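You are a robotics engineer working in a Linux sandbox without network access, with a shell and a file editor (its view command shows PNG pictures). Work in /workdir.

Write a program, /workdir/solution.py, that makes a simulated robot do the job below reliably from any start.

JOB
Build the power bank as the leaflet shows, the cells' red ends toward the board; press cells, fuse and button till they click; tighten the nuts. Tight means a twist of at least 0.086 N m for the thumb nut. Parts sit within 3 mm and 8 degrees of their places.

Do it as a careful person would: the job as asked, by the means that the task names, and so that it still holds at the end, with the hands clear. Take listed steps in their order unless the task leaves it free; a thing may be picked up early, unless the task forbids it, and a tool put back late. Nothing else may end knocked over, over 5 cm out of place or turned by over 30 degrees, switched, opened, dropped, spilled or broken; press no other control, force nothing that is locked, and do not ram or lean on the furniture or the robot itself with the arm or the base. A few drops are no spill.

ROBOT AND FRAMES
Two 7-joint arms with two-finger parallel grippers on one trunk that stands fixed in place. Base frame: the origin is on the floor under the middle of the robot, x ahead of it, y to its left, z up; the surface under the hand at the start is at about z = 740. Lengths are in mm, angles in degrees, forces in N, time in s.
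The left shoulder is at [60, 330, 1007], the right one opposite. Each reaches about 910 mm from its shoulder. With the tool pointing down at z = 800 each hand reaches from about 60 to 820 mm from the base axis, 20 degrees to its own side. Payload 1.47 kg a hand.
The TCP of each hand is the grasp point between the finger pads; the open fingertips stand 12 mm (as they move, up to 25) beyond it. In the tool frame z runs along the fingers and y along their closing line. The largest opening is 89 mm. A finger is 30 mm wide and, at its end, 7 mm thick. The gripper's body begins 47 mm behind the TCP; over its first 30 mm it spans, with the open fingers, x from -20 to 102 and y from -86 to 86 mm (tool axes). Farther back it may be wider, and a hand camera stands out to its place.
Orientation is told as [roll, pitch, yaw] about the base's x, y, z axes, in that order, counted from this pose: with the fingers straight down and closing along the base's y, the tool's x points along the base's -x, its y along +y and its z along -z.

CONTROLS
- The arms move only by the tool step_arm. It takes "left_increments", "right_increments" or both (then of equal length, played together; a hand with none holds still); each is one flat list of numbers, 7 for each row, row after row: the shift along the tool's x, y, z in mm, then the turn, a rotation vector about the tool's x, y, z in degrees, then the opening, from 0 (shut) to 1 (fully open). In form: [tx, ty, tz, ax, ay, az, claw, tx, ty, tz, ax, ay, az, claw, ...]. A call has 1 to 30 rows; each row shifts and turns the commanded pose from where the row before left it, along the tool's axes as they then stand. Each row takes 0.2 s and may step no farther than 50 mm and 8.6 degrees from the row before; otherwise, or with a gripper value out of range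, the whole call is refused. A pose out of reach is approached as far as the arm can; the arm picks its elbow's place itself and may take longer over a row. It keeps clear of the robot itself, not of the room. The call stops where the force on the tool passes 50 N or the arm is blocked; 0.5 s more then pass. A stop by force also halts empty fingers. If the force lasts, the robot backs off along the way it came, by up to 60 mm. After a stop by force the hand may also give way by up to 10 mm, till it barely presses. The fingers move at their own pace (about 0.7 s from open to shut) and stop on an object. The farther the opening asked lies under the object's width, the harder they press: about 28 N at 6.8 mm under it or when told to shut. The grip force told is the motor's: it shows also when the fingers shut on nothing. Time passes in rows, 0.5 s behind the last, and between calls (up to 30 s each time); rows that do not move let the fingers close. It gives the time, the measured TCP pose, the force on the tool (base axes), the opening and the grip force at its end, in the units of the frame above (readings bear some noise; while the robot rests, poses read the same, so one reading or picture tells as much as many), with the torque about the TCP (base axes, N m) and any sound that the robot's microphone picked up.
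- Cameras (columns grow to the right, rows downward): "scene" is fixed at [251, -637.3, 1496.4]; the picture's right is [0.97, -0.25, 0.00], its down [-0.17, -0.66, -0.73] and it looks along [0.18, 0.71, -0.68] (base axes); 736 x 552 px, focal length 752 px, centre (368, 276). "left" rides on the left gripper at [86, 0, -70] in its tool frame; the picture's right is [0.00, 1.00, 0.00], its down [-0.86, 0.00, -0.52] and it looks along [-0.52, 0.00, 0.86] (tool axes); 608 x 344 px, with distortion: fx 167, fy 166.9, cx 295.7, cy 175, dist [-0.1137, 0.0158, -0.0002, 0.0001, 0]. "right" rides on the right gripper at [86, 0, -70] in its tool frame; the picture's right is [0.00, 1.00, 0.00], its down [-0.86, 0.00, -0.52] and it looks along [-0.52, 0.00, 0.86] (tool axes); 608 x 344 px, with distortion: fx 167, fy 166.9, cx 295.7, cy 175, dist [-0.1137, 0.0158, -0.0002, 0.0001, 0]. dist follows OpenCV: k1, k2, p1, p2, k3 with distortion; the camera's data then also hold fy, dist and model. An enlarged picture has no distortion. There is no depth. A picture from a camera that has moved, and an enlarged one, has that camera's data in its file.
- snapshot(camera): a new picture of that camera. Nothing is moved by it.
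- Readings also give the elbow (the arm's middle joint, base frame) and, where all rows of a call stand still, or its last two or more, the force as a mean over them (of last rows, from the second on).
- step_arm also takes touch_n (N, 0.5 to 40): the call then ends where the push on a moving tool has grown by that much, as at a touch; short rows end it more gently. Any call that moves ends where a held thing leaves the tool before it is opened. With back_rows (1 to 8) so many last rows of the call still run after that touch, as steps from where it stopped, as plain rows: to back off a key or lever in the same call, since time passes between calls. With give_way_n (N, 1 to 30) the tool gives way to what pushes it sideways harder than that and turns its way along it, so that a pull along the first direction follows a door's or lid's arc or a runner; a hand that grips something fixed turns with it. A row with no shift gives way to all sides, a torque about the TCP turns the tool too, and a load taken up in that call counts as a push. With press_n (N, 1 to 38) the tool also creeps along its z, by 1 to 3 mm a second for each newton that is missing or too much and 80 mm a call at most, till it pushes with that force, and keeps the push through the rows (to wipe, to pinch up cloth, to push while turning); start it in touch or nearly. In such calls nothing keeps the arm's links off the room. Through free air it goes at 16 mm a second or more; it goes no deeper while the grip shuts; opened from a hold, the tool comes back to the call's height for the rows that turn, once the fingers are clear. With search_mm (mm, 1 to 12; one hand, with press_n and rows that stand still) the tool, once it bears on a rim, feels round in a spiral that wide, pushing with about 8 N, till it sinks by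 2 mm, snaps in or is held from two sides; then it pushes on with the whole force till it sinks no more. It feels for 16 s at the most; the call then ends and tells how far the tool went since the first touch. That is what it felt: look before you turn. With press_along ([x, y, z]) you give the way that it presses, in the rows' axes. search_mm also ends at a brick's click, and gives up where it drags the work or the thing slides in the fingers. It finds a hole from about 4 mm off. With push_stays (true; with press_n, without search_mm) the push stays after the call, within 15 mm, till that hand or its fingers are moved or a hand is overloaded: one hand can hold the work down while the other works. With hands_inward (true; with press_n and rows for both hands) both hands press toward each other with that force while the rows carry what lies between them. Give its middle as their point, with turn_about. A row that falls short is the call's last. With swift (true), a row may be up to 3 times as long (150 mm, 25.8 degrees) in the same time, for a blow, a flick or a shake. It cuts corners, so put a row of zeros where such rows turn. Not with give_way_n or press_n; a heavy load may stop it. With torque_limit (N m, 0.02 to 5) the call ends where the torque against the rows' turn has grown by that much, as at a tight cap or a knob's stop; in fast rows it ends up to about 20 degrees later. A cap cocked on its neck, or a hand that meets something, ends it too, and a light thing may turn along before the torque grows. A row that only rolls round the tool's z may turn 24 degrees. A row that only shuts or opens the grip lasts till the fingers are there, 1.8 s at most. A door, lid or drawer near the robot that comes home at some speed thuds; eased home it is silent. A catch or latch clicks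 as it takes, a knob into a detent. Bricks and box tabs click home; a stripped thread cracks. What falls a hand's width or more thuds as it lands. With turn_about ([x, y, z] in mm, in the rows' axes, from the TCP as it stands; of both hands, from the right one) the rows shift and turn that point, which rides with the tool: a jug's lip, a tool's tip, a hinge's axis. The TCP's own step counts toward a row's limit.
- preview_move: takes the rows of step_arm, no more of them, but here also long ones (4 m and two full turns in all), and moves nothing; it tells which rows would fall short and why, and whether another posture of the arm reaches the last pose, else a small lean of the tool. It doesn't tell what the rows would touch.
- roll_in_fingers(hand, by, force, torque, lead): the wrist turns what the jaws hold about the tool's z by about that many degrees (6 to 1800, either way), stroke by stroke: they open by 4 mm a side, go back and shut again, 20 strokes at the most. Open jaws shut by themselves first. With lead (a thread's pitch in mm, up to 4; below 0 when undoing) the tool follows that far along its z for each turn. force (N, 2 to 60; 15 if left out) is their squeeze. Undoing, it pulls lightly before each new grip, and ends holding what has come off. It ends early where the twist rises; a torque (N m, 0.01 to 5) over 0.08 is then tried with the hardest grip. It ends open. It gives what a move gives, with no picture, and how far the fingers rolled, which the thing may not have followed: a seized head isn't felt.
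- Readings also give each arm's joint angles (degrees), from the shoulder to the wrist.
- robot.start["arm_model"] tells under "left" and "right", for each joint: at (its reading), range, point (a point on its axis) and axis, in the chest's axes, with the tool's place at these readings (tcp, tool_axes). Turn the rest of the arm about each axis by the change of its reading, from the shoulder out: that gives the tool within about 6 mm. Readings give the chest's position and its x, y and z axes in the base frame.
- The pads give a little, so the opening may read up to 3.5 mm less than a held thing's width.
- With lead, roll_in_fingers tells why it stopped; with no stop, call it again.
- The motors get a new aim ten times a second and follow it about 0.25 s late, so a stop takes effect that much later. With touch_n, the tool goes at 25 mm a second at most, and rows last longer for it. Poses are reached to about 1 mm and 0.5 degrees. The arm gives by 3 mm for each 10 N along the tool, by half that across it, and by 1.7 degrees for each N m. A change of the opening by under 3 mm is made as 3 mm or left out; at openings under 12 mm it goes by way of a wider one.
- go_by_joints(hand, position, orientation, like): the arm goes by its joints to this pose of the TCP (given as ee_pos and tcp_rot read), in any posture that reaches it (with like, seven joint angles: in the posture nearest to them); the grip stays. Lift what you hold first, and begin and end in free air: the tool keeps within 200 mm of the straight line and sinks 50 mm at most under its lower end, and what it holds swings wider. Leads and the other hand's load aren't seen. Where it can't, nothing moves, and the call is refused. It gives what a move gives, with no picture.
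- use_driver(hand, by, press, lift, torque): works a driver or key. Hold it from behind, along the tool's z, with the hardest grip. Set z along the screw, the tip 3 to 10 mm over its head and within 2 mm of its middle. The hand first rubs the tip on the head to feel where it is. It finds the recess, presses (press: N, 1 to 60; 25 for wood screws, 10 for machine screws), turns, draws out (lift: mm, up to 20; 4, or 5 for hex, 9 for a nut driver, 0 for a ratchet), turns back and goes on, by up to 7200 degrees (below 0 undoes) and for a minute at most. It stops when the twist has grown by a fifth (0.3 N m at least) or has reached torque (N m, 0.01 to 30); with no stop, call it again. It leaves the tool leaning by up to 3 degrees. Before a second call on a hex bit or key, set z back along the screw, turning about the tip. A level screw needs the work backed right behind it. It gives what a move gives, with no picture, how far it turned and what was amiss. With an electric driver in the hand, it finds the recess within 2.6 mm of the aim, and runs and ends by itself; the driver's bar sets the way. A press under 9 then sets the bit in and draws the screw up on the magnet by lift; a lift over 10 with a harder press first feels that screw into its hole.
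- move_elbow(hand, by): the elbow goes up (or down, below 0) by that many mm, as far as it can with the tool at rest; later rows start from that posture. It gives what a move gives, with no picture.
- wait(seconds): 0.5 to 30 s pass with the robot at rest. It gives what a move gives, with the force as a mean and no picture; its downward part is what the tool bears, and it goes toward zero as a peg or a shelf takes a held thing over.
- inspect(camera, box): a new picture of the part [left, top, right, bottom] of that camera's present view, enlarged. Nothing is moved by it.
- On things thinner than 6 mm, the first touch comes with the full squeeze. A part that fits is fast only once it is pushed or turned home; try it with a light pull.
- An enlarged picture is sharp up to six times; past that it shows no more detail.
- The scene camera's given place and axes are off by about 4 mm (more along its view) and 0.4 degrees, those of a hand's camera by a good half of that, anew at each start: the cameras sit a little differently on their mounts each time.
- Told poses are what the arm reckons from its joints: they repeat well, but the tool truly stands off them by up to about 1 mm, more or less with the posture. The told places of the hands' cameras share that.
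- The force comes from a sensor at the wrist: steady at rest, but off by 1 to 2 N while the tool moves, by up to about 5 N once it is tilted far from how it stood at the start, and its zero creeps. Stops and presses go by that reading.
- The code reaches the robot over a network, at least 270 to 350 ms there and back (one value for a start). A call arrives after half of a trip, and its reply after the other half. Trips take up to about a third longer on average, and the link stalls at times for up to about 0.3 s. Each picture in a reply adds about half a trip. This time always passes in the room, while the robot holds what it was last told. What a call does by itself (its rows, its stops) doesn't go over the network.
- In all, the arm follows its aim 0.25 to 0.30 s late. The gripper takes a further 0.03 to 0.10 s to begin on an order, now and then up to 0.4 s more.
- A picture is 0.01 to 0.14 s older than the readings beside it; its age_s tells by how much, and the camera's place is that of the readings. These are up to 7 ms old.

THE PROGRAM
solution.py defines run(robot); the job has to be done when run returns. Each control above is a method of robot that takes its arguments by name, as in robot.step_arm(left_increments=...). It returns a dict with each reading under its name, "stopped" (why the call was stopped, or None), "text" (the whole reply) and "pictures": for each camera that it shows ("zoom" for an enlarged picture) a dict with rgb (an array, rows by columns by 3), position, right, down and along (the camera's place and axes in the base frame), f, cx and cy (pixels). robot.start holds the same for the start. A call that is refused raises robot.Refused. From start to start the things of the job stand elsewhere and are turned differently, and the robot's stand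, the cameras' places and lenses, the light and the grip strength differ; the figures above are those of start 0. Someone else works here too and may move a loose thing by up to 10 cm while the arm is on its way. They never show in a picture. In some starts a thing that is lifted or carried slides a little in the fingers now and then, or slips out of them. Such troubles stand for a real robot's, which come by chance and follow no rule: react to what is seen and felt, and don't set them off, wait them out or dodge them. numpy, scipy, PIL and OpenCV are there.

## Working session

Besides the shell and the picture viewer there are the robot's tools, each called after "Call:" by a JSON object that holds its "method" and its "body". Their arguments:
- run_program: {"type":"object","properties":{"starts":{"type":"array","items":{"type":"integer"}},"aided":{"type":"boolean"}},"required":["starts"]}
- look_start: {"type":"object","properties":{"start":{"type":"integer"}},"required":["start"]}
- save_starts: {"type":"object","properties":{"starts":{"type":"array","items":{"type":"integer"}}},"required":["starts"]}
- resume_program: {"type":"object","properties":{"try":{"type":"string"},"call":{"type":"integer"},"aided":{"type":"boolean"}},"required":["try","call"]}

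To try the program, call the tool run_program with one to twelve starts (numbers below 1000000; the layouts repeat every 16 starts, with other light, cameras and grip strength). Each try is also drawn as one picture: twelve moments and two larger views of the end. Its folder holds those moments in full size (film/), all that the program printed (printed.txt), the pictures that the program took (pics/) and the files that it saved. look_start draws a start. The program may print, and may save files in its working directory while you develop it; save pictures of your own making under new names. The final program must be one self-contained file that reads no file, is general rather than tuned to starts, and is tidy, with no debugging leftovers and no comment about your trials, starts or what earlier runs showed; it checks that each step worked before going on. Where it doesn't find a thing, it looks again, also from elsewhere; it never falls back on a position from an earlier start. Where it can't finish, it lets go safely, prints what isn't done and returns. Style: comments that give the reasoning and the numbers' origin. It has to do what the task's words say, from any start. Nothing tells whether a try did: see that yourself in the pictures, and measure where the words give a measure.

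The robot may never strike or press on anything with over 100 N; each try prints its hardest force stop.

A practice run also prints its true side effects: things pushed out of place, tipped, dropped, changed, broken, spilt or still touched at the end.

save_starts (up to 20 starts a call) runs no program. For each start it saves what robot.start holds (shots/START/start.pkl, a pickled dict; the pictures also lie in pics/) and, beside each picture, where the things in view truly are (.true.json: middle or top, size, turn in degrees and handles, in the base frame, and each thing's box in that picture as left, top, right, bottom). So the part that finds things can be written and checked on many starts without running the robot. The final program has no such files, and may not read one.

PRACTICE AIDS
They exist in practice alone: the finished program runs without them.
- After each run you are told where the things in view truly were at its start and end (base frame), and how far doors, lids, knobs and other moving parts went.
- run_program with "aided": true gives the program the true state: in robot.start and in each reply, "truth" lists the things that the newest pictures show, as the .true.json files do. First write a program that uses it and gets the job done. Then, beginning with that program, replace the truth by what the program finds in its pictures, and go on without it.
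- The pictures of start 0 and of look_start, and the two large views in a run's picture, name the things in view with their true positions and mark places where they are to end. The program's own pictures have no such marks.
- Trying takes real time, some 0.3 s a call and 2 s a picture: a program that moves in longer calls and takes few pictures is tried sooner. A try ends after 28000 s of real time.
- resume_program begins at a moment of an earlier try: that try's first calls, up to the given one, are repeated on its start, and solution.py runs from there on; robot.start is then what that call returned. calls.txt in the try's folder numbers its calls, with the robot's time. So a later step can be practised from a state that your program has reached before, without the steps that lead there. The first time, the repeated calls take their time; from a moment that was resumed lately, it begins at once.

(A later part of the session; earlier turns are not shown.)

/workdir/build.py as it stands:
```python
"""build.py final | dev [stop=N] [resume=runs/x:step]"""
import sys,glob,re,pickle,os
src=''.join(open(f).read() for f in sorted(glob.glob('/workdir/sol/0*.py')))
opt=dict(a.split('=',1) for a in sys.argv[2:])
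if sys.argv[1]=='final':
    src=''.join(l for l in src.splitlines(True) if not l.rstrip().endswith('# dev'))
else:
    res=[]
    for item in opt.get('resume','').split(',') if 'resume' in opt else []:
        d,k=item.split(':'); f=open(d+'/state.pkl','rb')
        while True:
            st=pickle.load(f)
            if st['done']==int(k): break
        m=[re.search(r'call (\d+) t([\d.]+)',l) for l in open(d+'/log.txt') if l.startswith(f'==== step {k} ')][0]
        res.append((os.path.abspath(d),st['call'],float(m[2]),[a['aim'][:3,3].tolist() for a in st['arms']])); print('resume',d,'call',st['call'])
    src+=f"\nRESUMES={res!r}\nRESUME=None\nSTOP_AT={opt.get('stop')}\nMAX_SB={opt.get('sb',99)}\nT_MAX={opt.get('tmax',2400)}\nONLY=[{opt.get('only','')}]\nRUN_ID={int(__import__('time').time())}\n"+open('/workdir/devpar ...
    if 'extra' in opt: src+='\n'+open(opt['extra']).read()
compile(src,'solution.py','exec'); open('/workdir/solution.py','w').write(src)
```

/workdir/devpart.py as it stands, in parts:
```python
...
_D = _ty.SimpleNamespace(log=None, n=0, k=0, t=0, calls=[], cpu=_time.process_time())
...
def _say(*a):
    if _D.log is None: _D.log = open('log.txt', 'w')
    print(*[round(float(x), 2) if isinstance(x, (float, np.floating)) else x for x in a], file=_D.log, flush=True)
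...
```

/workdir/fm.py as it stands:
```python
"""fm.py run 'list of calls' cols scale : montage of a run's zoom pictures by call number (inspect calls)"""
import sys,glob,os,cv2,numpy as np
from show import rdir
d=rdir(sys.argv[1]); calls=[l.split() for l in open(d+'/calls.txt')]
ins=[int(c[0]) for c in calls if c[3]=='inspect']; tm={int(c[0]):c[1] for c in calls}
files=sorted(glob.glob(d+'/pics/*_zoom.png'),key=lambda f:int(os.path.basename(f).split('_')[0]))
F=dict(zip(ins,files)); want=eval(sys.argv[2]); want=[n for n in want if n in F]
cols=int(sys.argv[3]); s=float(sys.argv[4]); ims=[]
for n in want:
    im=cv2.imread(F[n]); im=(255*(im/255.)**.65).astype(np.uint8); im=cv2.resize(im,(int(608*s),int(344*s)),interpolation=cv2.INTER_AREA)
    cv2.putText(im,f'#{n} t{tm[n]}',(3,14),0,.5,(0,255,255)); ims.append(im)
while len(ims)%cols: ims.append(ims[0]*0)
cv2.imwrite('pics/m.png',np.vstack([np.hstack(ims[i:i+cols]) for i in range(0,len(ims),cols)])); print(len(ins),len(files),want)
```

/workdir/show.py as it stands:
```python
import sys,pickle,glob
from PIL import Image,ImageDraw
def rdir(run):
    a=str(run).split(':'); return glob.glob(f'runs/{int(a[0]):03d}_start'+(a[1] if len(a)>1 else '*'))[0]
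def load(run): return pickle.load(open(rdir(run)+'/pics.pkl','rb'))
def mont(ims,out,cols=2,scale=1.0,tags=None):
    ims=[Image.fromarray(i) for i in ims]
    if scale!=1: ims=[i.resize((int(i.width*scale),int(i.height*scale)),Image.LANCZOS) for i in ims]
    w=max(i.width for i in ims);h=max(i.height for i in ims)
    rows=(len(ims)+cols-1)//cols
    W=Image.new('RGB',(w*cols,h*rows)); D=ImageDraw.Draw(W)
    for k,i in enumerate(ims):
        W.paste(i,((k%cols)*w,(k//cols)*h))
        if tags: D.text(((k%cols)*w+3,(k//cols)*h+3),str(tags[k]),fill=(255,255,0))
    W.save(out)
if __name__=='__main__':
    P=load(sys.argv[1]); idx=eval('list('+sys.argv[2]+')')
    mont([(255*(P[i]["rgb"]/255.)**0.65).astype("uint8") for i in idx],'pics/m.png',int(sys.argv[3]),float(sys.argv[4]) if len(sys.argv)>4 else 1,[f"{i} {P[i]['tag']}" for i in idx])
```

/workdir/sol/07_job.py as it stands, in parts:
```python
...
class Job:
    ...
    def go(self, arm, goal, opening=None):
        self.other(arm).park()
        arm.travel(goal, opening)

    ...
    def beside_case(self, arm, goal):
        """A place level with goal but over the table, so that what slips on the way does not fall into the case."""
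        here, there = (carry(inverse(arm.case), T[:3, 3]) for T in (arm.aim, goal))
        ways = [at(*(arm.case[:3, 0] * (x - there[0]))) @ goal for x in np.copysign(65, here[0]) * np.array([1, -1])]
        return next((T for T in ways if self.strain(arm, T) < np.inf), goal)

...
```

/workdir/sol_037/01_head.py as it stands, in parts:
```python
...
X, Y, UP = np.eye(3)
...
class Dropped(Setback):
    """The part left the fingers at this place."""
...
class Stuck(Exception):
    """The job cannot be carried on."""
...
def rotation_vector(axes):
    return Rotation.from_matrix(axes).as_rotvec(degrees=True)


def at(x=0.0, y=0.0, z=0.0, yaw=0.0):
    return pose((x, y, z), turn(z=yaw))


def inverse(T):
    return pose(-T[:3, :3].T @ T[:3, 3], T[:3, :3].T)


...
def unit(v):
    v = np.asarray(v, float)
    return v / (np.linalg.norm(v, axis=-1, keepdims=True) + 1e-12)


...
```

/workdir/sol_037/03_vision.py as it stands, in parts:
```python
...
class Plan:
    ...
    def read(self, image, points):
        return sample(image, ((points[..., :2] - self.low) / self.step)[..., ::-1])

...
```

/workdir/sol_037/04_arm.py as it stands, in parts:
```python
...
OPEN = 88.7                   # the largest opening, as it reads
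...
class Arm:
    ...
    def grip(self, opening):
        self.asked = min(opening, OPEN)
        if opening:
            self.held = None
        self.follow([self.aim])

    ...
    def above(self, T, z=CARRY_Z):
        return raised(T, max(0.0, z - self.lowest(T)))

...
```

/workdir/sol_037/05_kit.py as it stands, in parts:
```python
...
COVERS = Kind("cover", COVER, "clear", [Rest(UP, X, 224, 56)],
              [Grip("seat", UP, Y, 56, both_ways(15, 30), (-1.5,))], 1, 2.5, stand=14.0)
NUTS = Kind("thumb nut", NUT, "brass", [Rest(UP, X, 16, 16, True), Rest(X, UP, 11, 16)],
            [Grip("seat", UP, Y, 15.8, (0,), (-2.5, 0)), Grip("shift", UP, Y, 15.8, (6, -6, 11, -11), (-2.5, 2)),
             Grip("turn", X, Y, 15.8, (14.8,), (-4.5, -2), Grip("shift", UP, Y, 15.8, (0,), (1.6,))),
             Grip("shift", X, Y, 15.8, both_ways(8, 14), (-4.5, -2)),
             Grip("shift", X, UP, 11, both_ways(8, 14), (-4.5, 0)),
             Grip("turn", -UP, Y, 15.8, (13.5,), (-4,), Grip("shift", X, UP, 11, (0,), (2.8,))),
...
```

View /workdir/pics/m.png

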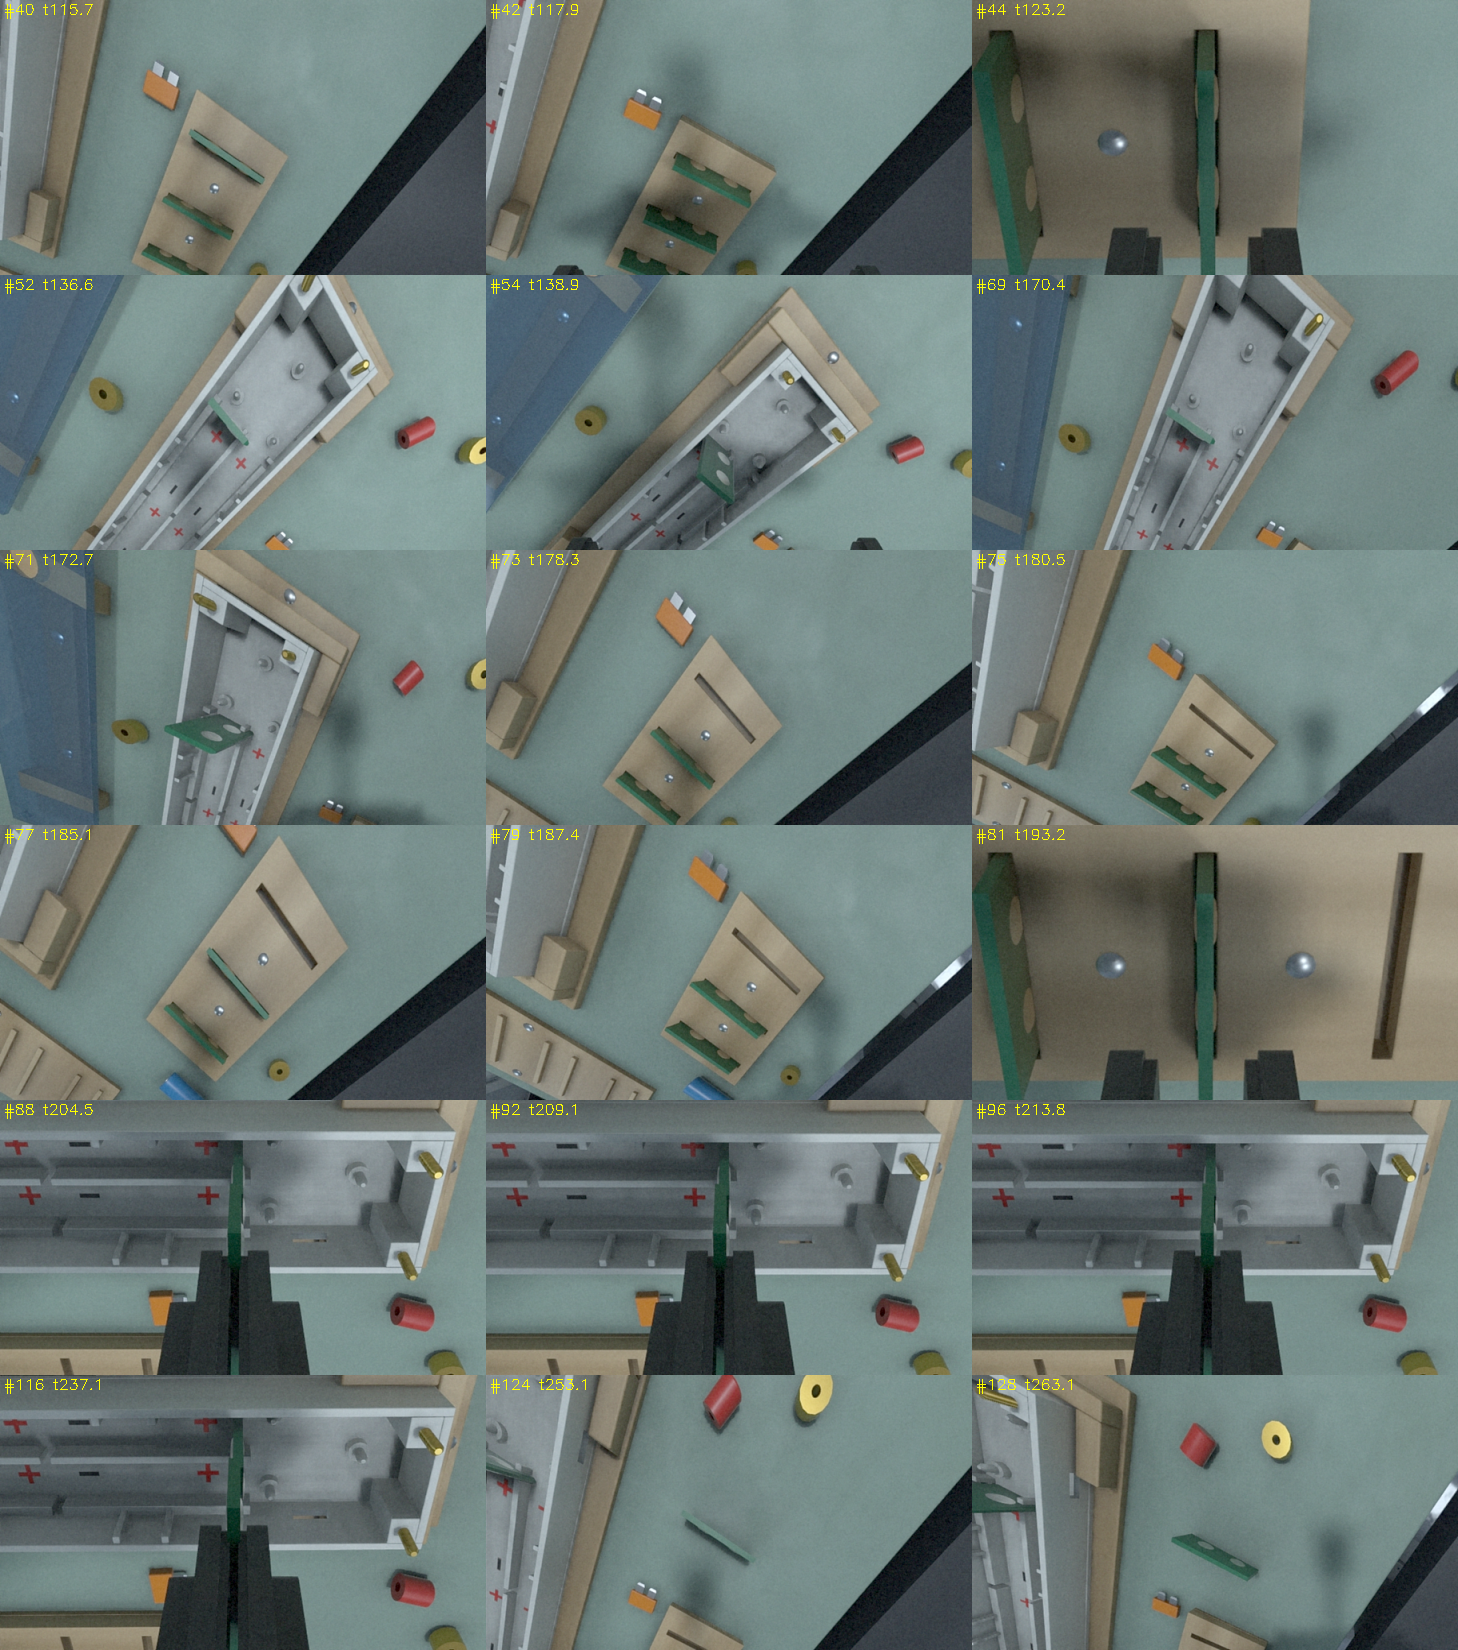

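```bash
cd /workdir && awk '$1>440 && $4=="inspect"{printf "%s:%s ", $1,$2}' runs/037_start83/calls.txt; echo; python3 fm.py 37:83 'list(range(455,600))' 6 0.42
```

```text
441:750.8 443:754.4 445:756.6 447:762.2 454:774.1 460:784.8 463:794.2 465:796.5 468:815.1 469:815.7 470:816.2 471:816.7 472:817.3 473:817.8 474:818.4 475:818.9 478:833.3 480:835.6 482:842.8 484:845.0 487:858.4 489:860.7 492:887.3 500:908.7 502:911.0 505:932.0 506:932.5 507:933.1 508:933.6 509:934.2 510:934.8 511:935.3 512:935.9 515:950.7 517:952.9 520:965.3 522:967.5 525:996.3 527:998.5 529:1009.2 531:1011.6 534:1029.2 536:1031.4 538:1050.4 540:1052.6 543:1075.9 544:1076.4 545:1077.0 546:1077.5 547:1078.1 548:1078.7 549:1079.3 550:1079.8 555:1102.3 557:1104.6 560:1133.7 564:1142.4 566:1160.0 568:1162.2 571:1172.9 573:1175.1 575:1187.4 577:1189.7 580:1210.5 581:1211.0 582:1211.5 583:1212.1 584:1212.7 585:1213.3 586:1213.8 587:1214.3 590:1229.6 592:1231.9 595:1252.2 597:1254.6 600:1269.0 602:1271.2 611:1317.4 613:1319.8 616:1335.3 617:1335.9 618:1336.4 619:1337.0 620:1337.5 621:1338.1 622:1338.6 623:1339.2 626:1353.8 628:1356.0 630:1361.8 632:1364.1 634:1374.1 636:1376.4 638:1383.8 640:1386.1 642:1394.1 644:1396.3 647:1418.2 649:1420.4 651:1444.8 660:1468.8 662:1471.0 667:1495.0 668:1495.6 669:1496.2 670:1496.7 671:1497.2 672:1497.7 673:1498.2 674:1498.8 677:1513.3 679:1515.5 681:1521.2 683:1523.5 685:1538.9 687:1541.2 689:1553.5 691:1555.7 693:1569.8 695:1572.2 697:1582.1 699:1584.4 702:1600.8 703:1601.3 704:1601.8 705:1602.3 706:1602.9 707:1603.4 708:1604.0 709:1604.5 712:1619.5 714:1621.9 716:1637.1 718:1639.4 720:1653.8 722:1656.0 724:1669.9 726:1672.2 728:1682.4 730:1684.7 733:1703.1 734:1703.6 735:1704.2 736:1704.7 737:1705.2 738:1705.8 739:1706.3 740:1706.9 743:1720.3 745:1722.6 747:1731.4 749:1733.7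 751:1740.5 753:1742.7 755:1748.3 757:1750.6 759:1762.1 761:1764.4 
272 272 [460, 463, 465, 468, 469, 470, 471, 472, 473, 474, 475, 478, 480, 482, 484, 487, 489, 492, 500, 502, 505, 506, 507, 508, 509, 510, 511, 512, 515, 517, 520, 522, 525, 527, 529, 531, 534, 536, 538, 540, 543, 544, 545, 546, 547, 548, 549, 550, 555, 557, 560, 564, 566, 568, 571, 573, 575, 577, 580, 581, 582, 583, 584, 585, 586, 587, 590, 592, 595, 597]
```

View /workdir/pics/m.png

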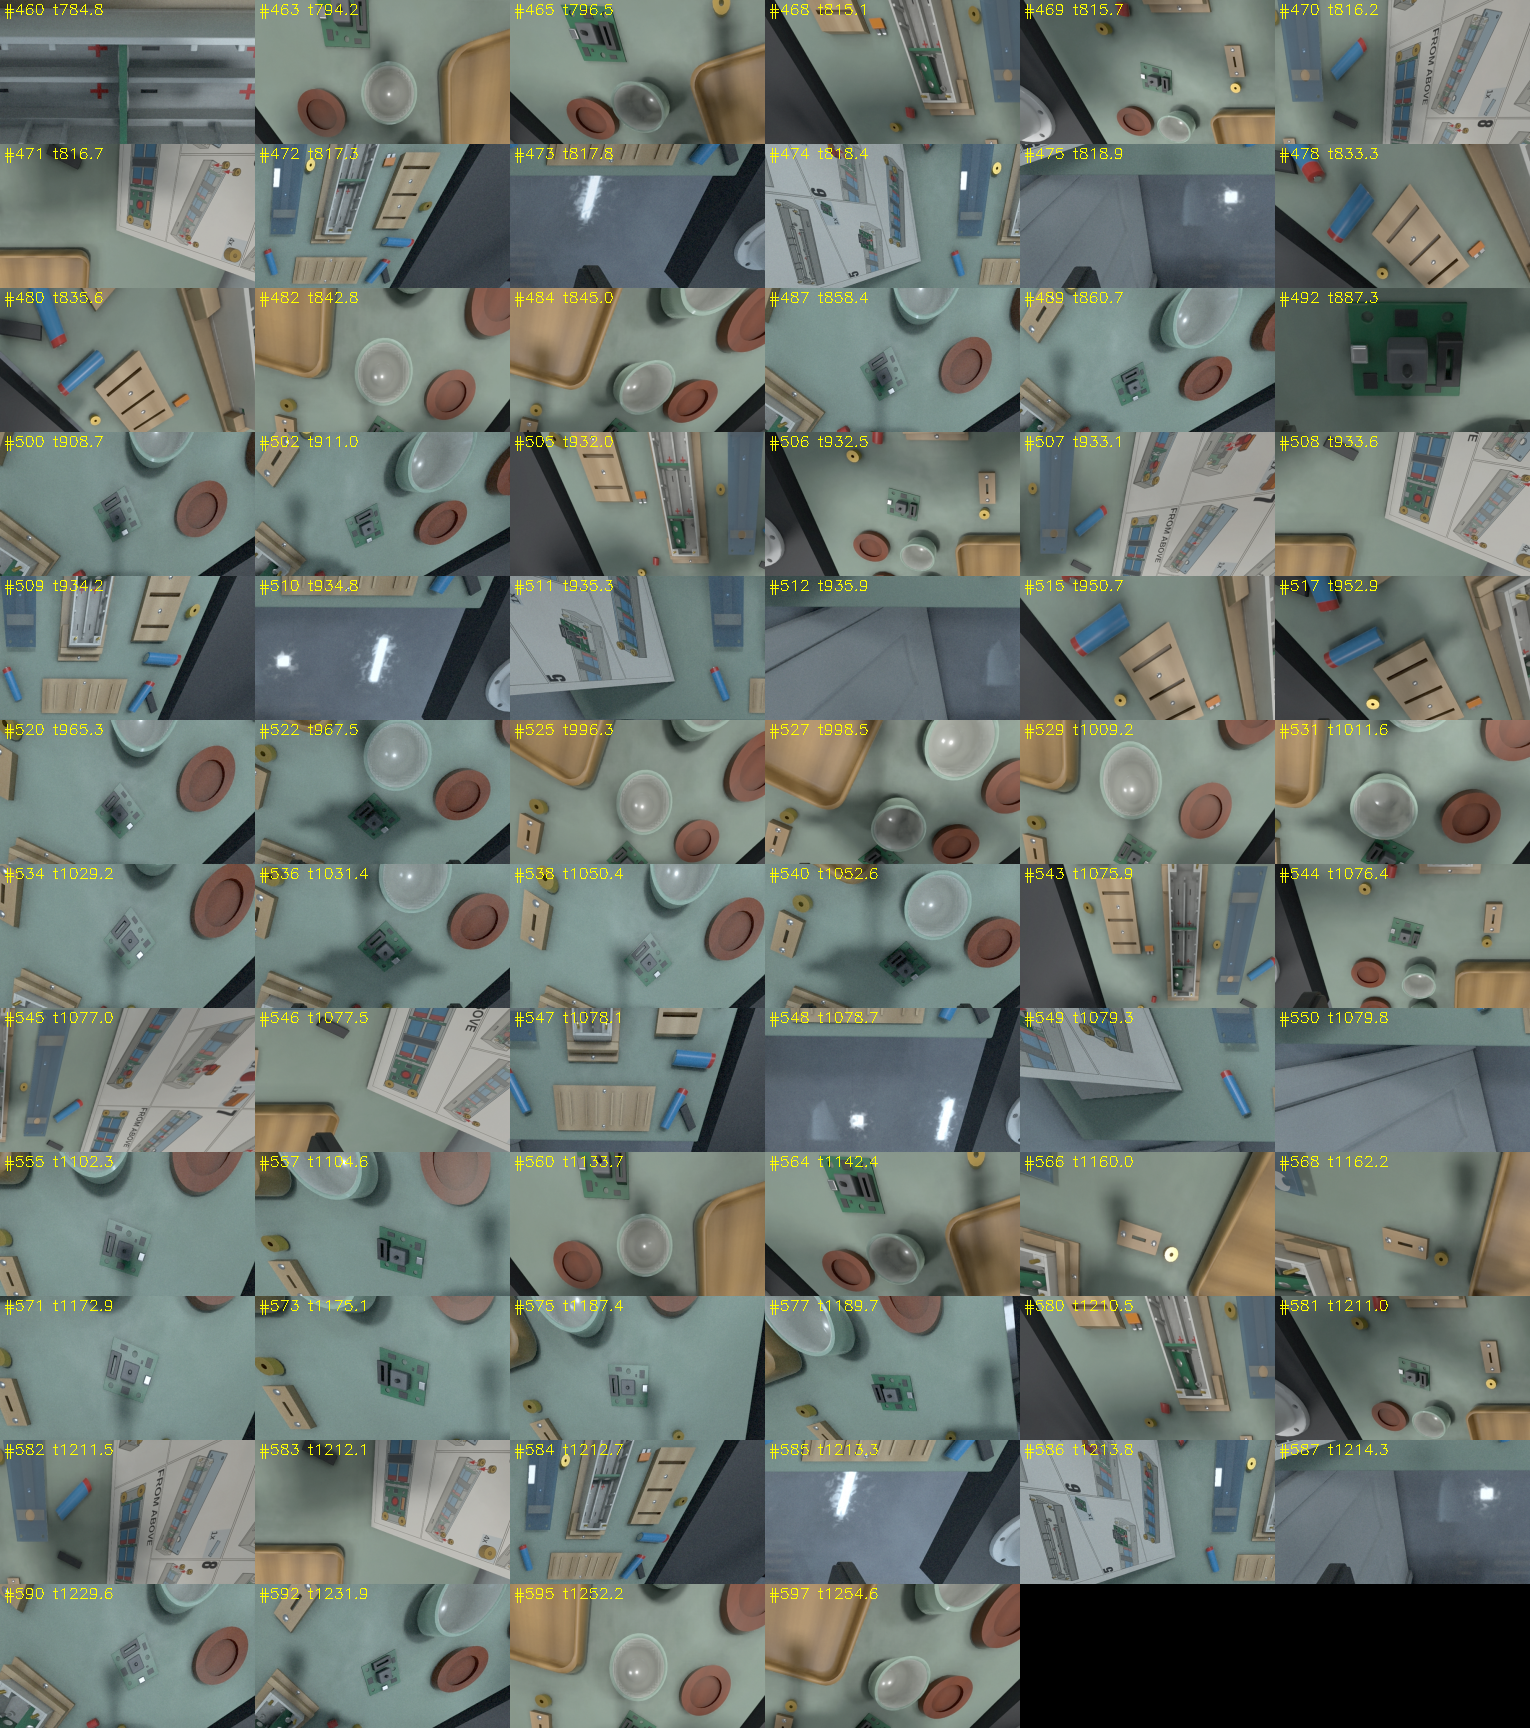

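```bash
cd /workdir && for f in x30.py x31.py x32.py x33.py; do echo "--- $f"; cat $f | cut -c1-220; done; sed -n 70,200p devpart.py | cut -c1-220; for s in 80 84 85 86; do python3 - <<E
import re
c=[l.split() for l in open('runs/037_start$s/calls.txt')]
print($s,len(c))
E
done
```

```text
--- x30.py
_TAB=[[382.3, 81.7, 1082.8, 425.2, -259.5, 1033.9], [554.3, 350.8, 1023.5, 430.4, -168.9, 1001.2], [395.6, 348.4, 1091.1, 459.8, -51.5, 1036.4], [370.0, 128.4, 1086.7, 423.7, -186.2, 1039.5], [415.7, 334.9, 1028.5, 460.4
def _truth(arm, tag):
    v = arm.eye.look(square(carry(arm.case @ BOARD_SEAT, (0, 0, 10)), 35))
    note('pic ' + tag, view=v)
    for t in _D.last.get('truth', []):
        if any(k in str(t.get('name')) for k in ('fuse', 'board', 'case')): _say('  TRUTH', tag, {k: v for k, v in t.items() if k not in ('box', 'size', 'handles')})
    if arm.held: _say('  EXPECT', (arm.tool @ arm.held.pose)[:3, 3])
_lean = Job.lean_with_board
def _lean2(arm):
    if not hasattr(_D, 'V'): _D.V = int(np.abs(np.array(_TAB) - [*arm.robot.start['left_ee_pos'], *arm.robot.start['right_ee_pos']]).sum(1).argmin())
    V = _D.V % 4
    _say('VARIANT', _D.V, V); _truth(arm, 'touch')
    if V in (0, 1): _lean(arm)
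    if V == 2: arm.follow(between(arm.aim, at(*(3.5 * (arm.case @ BOARD_HINGE)[:3, 0] - 0.8 * UP)) @ arm.aim, 1))
    if V < 3: _truth(arm, 'leant')
Job.lean_with_board = staticmethod(_lean2)
_click = Job.click
def _click2(self, arm, step):
    if step.kind is not FUSES or not arm.held: return _click(self, arm, step)
    for force in step.kind.forces:
        if not arm.clicked:
            arm.press(force, **({'give_way_n': 1.5} if _D.V % 2 else {})); _truth(arm, f'F{force}')
    arm.press(2)
    if arm.clicked: self.fast.add(step)
    return arm.clicked
Job.click = _click2
def _tighten(self, arm, step):
    if arm.held: arm.press(4, [arm.aim @ at(yaw=angle) for angle in range(8, 241, 8)])
    arm.held = None
    reply = self.robot.roll_in_fingers(hand=arm.hand, by=300, lead=0.7, torque=0.12)
    arm.read(reply); arm.aim, arm.asked = arm.tool, arm.opening
    if reply['stopped']: raise Setback('did not start: ' + reply['stopped'])
    self.fast.add(step)
Job.tighten = _tighten
_collar = collar_down
def collar_down(T, views):
    T = _collar(T, views)
    if getattr(_D, 'V', 9) < 3 and not getattr(_D, 'flipped', 0) and T[2, 2] > 0.7: return T @ pose(axes=turn(x=180))
    return T
_hand_over = Job.hand_over
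def _ho(self, giver, step, grip):
    if step.kind is NUTS: _D.flipped = 1
    return _hand_over(self, giver, step, grip)
Job.hand_over = _ho
--- x31.py
_TAB=[[382.3, 81.7, 1082.8, 425.2, -259.5, 1033.9], [554.3, 350.8, 1023.5, 430.4, -168.9, 1001.2], [395.6, 348.4, 1091.1, 459.8, -51.5, 1036.4], [370.0, 128.4, 1086.7, 423.7, -186.2, 1039.5], [415.7, 334.9, 1028.5, 460.4
def _truth(arm, tag):
    v = arm.eye.look(square(carry(arm.case @ BOARD_SEAT, (0, 0, 10)), 35))
    note('pic ' + tag, view=v)
    for t in _D.last.get('truth', []):
        if any(k in str(t.get('name')) for k in ('fuse', 'board')): _say('  TRUTH', tag, {k: v for k, v in t.items() if k not in ('box', 'size', 'handles')})
_OFFS=[(-1.8,0),(1.5,0),(0,1.3),(0,-1.3),(-1.2,-1.2),(0,0),(1,1),(0,0),(0,0),(0,0),(0,0),(0,0)]
_look_in = Job.look_in
def _li(self, arm, step, S):
    T = _look_in(self, arm, step, S)
    if step.kind is FUSES and not hasattr(_D, 'V'):
        _D.V = int(np.abs(np.array(_TAB) - [*arm.robot.start['left_ee_pos'], *arm.robot.start['right_ee_pos']]).sum(1).argmin()); _say('VARIANT', _D.V, _OFFS[_D.V])
        return at(*_OFFS[_D.V]) @ T
    return T
Job.look_in = _li
_sf = Job.start_fuse
def _sf2(arm):
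    _truth(arm, 'touch'); r = _sf(arm); _truth(arm, f'started {r}'); return r
Job.start_fuse = staticmethod(_sf2)
--- x32.py
def _build(self):
    arm = self.arms[0]; self.arms[1].park(); arm.travel(tool_at(450, -70, 900, 180))
    cmd = arm.aim.copy(); out = []; rng = np.random.default_rng(1)
    def go(goal, tag, step=40, **o):
        nonlocal cmd
        poses = [cmd] + between(cmd, goal, step); rows = []
        for s in (inverse(a) @ b for a, b in zip(poses, poses[1:])):
            rows += [float(v) for v in (*s[:3, 3], *rotation_vector(s[:3, :3]), 1.0)]
        arm.read(arm.robot.step_arm(right_increments=rows, **o)); cmd = goal
        p = arm.robot.inspect(camera='right', box=[250, 150, 352, 208])['pictures']['zoom']
        out.append((tag, cmd, arm.tool, camera_pose(p), arm.joints)); _pk.dump(out, open('track.pkl', 'wb'))
    base = cmd.copy()
    for i in range(14): go(at(*rng.normal(0, 25, 3)) @ base, 'rand')
    for i in range(10): go(at(y=0.3) @ cmd, 'y+')
    for i in range(6): go(at(y=-0.3) @ cmd, 'y-')
    for i in range(10): go(at(x=0.3) @ cmd, 'x+')
    for i in range(4): go(cmd, 'still')
    for i in range(6):
        go(at(*rng.normal(0, 25, 2)) @ base, 'up')
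        go(at(z=-30) @ cmd, 'down', 5, touch_n=3)
        go(at(z=-8) @ cmd, 'down2', 1.2, touch_n=3)
    self.done = list(STEPS)
Job.build = _build
--- x33.py
_take = Job.take
def _t(self, kind, grasp):
    _take(self, kind, grasp)
    seen = _D.__dict__.setdefault('dropped', set())
    if kind.name in seen or kind is BOARDS: return
    seen.add(kind.name); arm = grasp.arm
    rng = np.random.default_rng(int(abs(arm.robot.start['left_ee_pos'][1]) * 10) + len(seen))
    for _ in range(200):
        side = rng.choice([-1, 1]); place = carry(arm.case, (side * (54 if kind is FUSES else 60), rng.uniform(-70, 70), 0))
        T = at(*place[:2], arm.aim[2, 3], rng.uniform(0, 360)) @ pose(axes=arm.aim[:3, :3])
        T = at(*(place - carry(T, arm.held.pose[:3, 3]))[:2]) @ T
        if self.strain(arm, T) < 1: break
    self.go(arm, arm.above(T)); arm.move(raised(arm.aim, -14)); arm.grip(45); _say('INJECTED DROP', kind.name, place)
    raise Dropped(place)
Job.take = _t
    with open('state.pkl', 'ab') as f: _pk.dump(st, f)
    if len(job.done) == STOP_AT: raise Stuck('dev stop')
_states = []
def _prepare():
    with open(RESUME[0] + '/state.pkl', 'rb') as _f:
        while not _states or _states[-1]['call'] < RESUME[1]: _states.append(_pk.load(_f))
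    def _init(s, arm):
        i = int(arm.hand == 'left'); d = _states[-1]['arms'][i]
        s.arm, s.lens, s.mount, s.correction, s.table_colour = arm, _states[0]['arms'][i]['lens'], d['mount'], d['correction'], d['table_colour']
        s.pairs, arm.offset = d['pairs'], d['offset']
    Eye.__init__ = _init
def restore(job):
    if not RESUME: return
    st = _states[-1]
    for a, d in zip(job.arms, st['arms']):
        for k in ('aim', 'asked', 'case', 'table_z', 'parked'): setattr(a, k, d[k])
    job.done, job.surveys, job.leaflet_x = STEPS[:st['done']], st['surveys'], st['leaflet_x']
    views = []
    for png, f, c, told, tool, hand in [s['views'] for s in _states if s['views']][-1]:
        p = dict(rgb=cv2.imdecode(png, 1), f=f, cx=c[0] + .5, cy=c[1] + .5, position=told[:3, 3], right=told[:3, 0], down=told[:3, 1], along=told[:3, 2])
        views.append(View(p, job.arms[hand == 'left'].eye, tool, OPEN))
    job.bench = Bench(views); job.bench.leads = st['leads']; job.find_kit = lambda: None
def dev_setback():
    _D.sb = getattr(_D, 'sb', 0) + 1
    if _D.sb > MAX_SB: raise Stuck('dev: too many setbacks')
if ONLY: STEPS[:] = [STEPS[i] for i in ONLY]
def _variant(n):
    for k in range(100):
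        try: _os.mkdir(f'/tmp/variant_{RUN_ID}_{k}'); return k % n
        except FileExistsError: pass
80 589
84 504
85 554
86 540
```

```bash
cd /workdir && grep -h -B1 "SETBACK it slipped" runs/0[23]*/log.txt 2>/dev/null | grep -v "^--" | grep "^#" | wc -l; for d in runs/0[23]*; do [ -f $d/log.txt ] && awk -v d=$d '/^==== step/{s=$3" "$4" "$5} /^#.* t[0-9]/{last=$0} /@ case/{c=$3" "$4" "$5} /SETBACK it slipped/{ if (!inj) {match(last,/\[[^]]*\]/); print substr(d,6), s, "|", substr(last,1,18), substr(last,RSTART,RLENGTH), "| case", c}; inj=0} /INJECTED/{inj=1}' $d/log.txt; done | cut -c1-150
```

```text
33
020_start0 1 contact plate | #63 t153.1 r 3  [2 [277.3, 134.3, 843.0] | case [409. 53. 740.]
029_start34 7 cell clamp | #230 t452.1 l 3  [ [536.8, -150.0, 827.2] | case [508. 8. 740.]
029_start34 8 cell clamp | #259 t504.4 l 14   [496.3, 45.1, 826.9] | case [508. 8. 740.]
029_start36 3 cell call | #102 t224.3 r 13   [251.9, 90.4, 831.2] | case [406. -46. 740.]
029_start36 4 cell call | #168 t354.3 r 3  [ [602.2, 12.2, 831.9] | case [406. -46. 740.]
029_start36 4 cell call | #179 t380.6 r 24   [446.0, -48.3, 831.1] | case [406. -46. 740.]
030_start27 0 circuit board | #46 t125.7 l 23  [ [522.6, 30.5, 833.1] | case [460. 107. 740.]
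030_start31 0 circuit board | #45 t117.2 l 15  [ [561.6, 37.8, 833.5] | case [406. 107. 740.]
031_start34 1 fuse call | #82 t200.1 r 3  [5 [513.6, -69.6, 837.8] | case [508. 8. 740.]
031_start34 1 fuse call | #123 t283.0 l 3  [ [511.2, -69.1, 838.0] | case [508. 8. 740.]
033_start27 0 contact plate | #135 t336.3 l 30   [403.8, -54.9, 843.3] | case [460. 107. 740.]
033_start34 0 contact plate | #48 t125.7 l 3  [3 [377.1, 85.1, 841.9] | case [508. 8. 740.]
033_start36 0 contact plate | #67 t174.4 r 18  [ [484.3, -23.4, 866.6] | case [406. -46. 740.]
033_start36 1 circuit board | #113 t269.9 r 18   [483.5, -122.7, 831.8] | case [406. -46. 740.]
034_start48 2 contact plate | #84 t187.4 r 3  [2 [278.0, 95.0, 845.2] | case [409. 59. 740.]
034_start48 3 cell call | #128 t276.8 l 4  [ [569.0, -88.4, 831.8] | case [409. 59. 740.]
034_start48 4 cell call | #164 t349.9 r 3  [ [309.5, 183.9, 831.7] | case [409. 59. 740.]
034_start48 4 cell call | #175 t373.0 r 11   [335.1, 81.4, 832.1] | case [409. 59. 740.]
034_start49 6 cell call | #196 t404.6 l 4  [ [394.0, -258.9, 830.8] | case [559. -94. 740.]
034_start52 10 fuse call | #308 t619.9 l 15   [469.7, 23.4, 914.9] | case [406. -46. 740.]
034_start63 9 circuit board | #346 t711.9 l 4  [ [596.7, 39.7, 825.9] | case [406. 107. 740.]
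034_start63 15 thumb nut | #529 t1377.8 l 18  [337.5, 3.7, 840.2] | case [406. 107. 740.]
035_start60 15 thumb nut | #472 t1243.6 r 13  [265.1, -61.1, 836.2] | case [406. 5. 740.]
035_start62 3 cell call | #107 t249.6 l 3  [ [558.2, 222.6, 830.8] | case [457. 56. 740.]
035_start62 16 thumb nut | #555 t1509.1 l 18  [353.0, 42.5, 834.1] | case [457. 56. 740.]
035_start74 2 contact plate | #84 t193.6 l 3  [3 [377.9, 5.0, 845.4] | case [508. 8. 740.]
035_start74 6 cell call | #207 t432.4 l 4  [ [603.5, 241.5, 834.5] | case [508. 8. 740.]
035_start77 0 contact plate | #46 t130.4 l 3  [4 [428.6, 35.5, 842.3] | case [559. -46. 740.]
035_start77 1 contact plate | #75 t180.0 l 3  [4 [428.4, -45.4, 842.3] | case [559. -46. 740.]
036_start48 3 cell call | #153 t363.5 r 1  [ [309.1, 184.4, 829.7] | case [409. 59. 740.]
036_start48 3 cell call | #164 t389.3 r 11   [338.7, 65.8, 832.5] | case [409. 59. 740.]
036_start50 2 cell call | #87 t227.7 r 3  [3 [337.7, 210.5, 831.9] | case [505. 11. 740.]
036_start60 1 contact plate | #66 t188.2 r 3  [2 [279.2, 44.5, 842.6] | case [406. 8. 740.]
```

```bash
cd /workdir && cat > x38.py <<'E'
_look_in = Job.look_in
def _li(self, arm, step, S):
    seen = _D.__dict__.setdefault('dropped', set()); key = id(step); kind = step.kind
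    if key in seen or kind in (COVERS, NUTS): return _look_in(self, arm, step, S)
    seen.add(key); rng = np.random.default_rng()
    goal = arm.above(arm.case @ step.seat @ S @ inverse(arm.held.pose))
    beside = self.beside_case(arm, goal); way = unit(beside[:3, 3] - goal[:3, 3]); d = rng.uniform(0, 32)
    self.go(arm, beside); start = arm.aim
    path = [at(*(way * x)) @ goal for x in (d + 25, d + 5, d - 12, d - 24)]
    poses, rows = [arm.aim] + path, []
    for i, s in enumerate(inverse(a) @ b for a, b in zip(poses, poses[1:])):
        rows += [float(v) for v in (*s[:3, 3], *rotation_vector(s[:3, :3]), 0 if i < 3 else (arm.opening + 10) / OPEN)]
    arm.read(arm.robot.step_arm(**{arm.hand + '_increments': rows})); arm.aim = arm.tool
    arm.grip(min(arm.opening + 8, OPEN))
    place = goal[:3, 3].copy(); _say('INJECTED DROP', kind.name, d, place)
    raise Dropped(place)
Job.look_in = _li
_do = Job.do
def _d(self, step):
    _D.step_t = _D.t
    try: _do(self, step)
    except Stuck as e:
        print('GAVE UP', step.kind.name, e); _say('GAVE UP', e)
        raise
Job.do = _d
_spot = Job.spot
def _s(self, step, point, arms):
    if _D.t - _D.step_t > STEP_MAX: raise Stuck('dev: step too long')
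    return _spot(self, step, point, arms)
Job.spot = _s
STEP_MAX = 400
E
python3 build.py dev only=0,1,2 extra=x38.py
```

```text
(no output)
```

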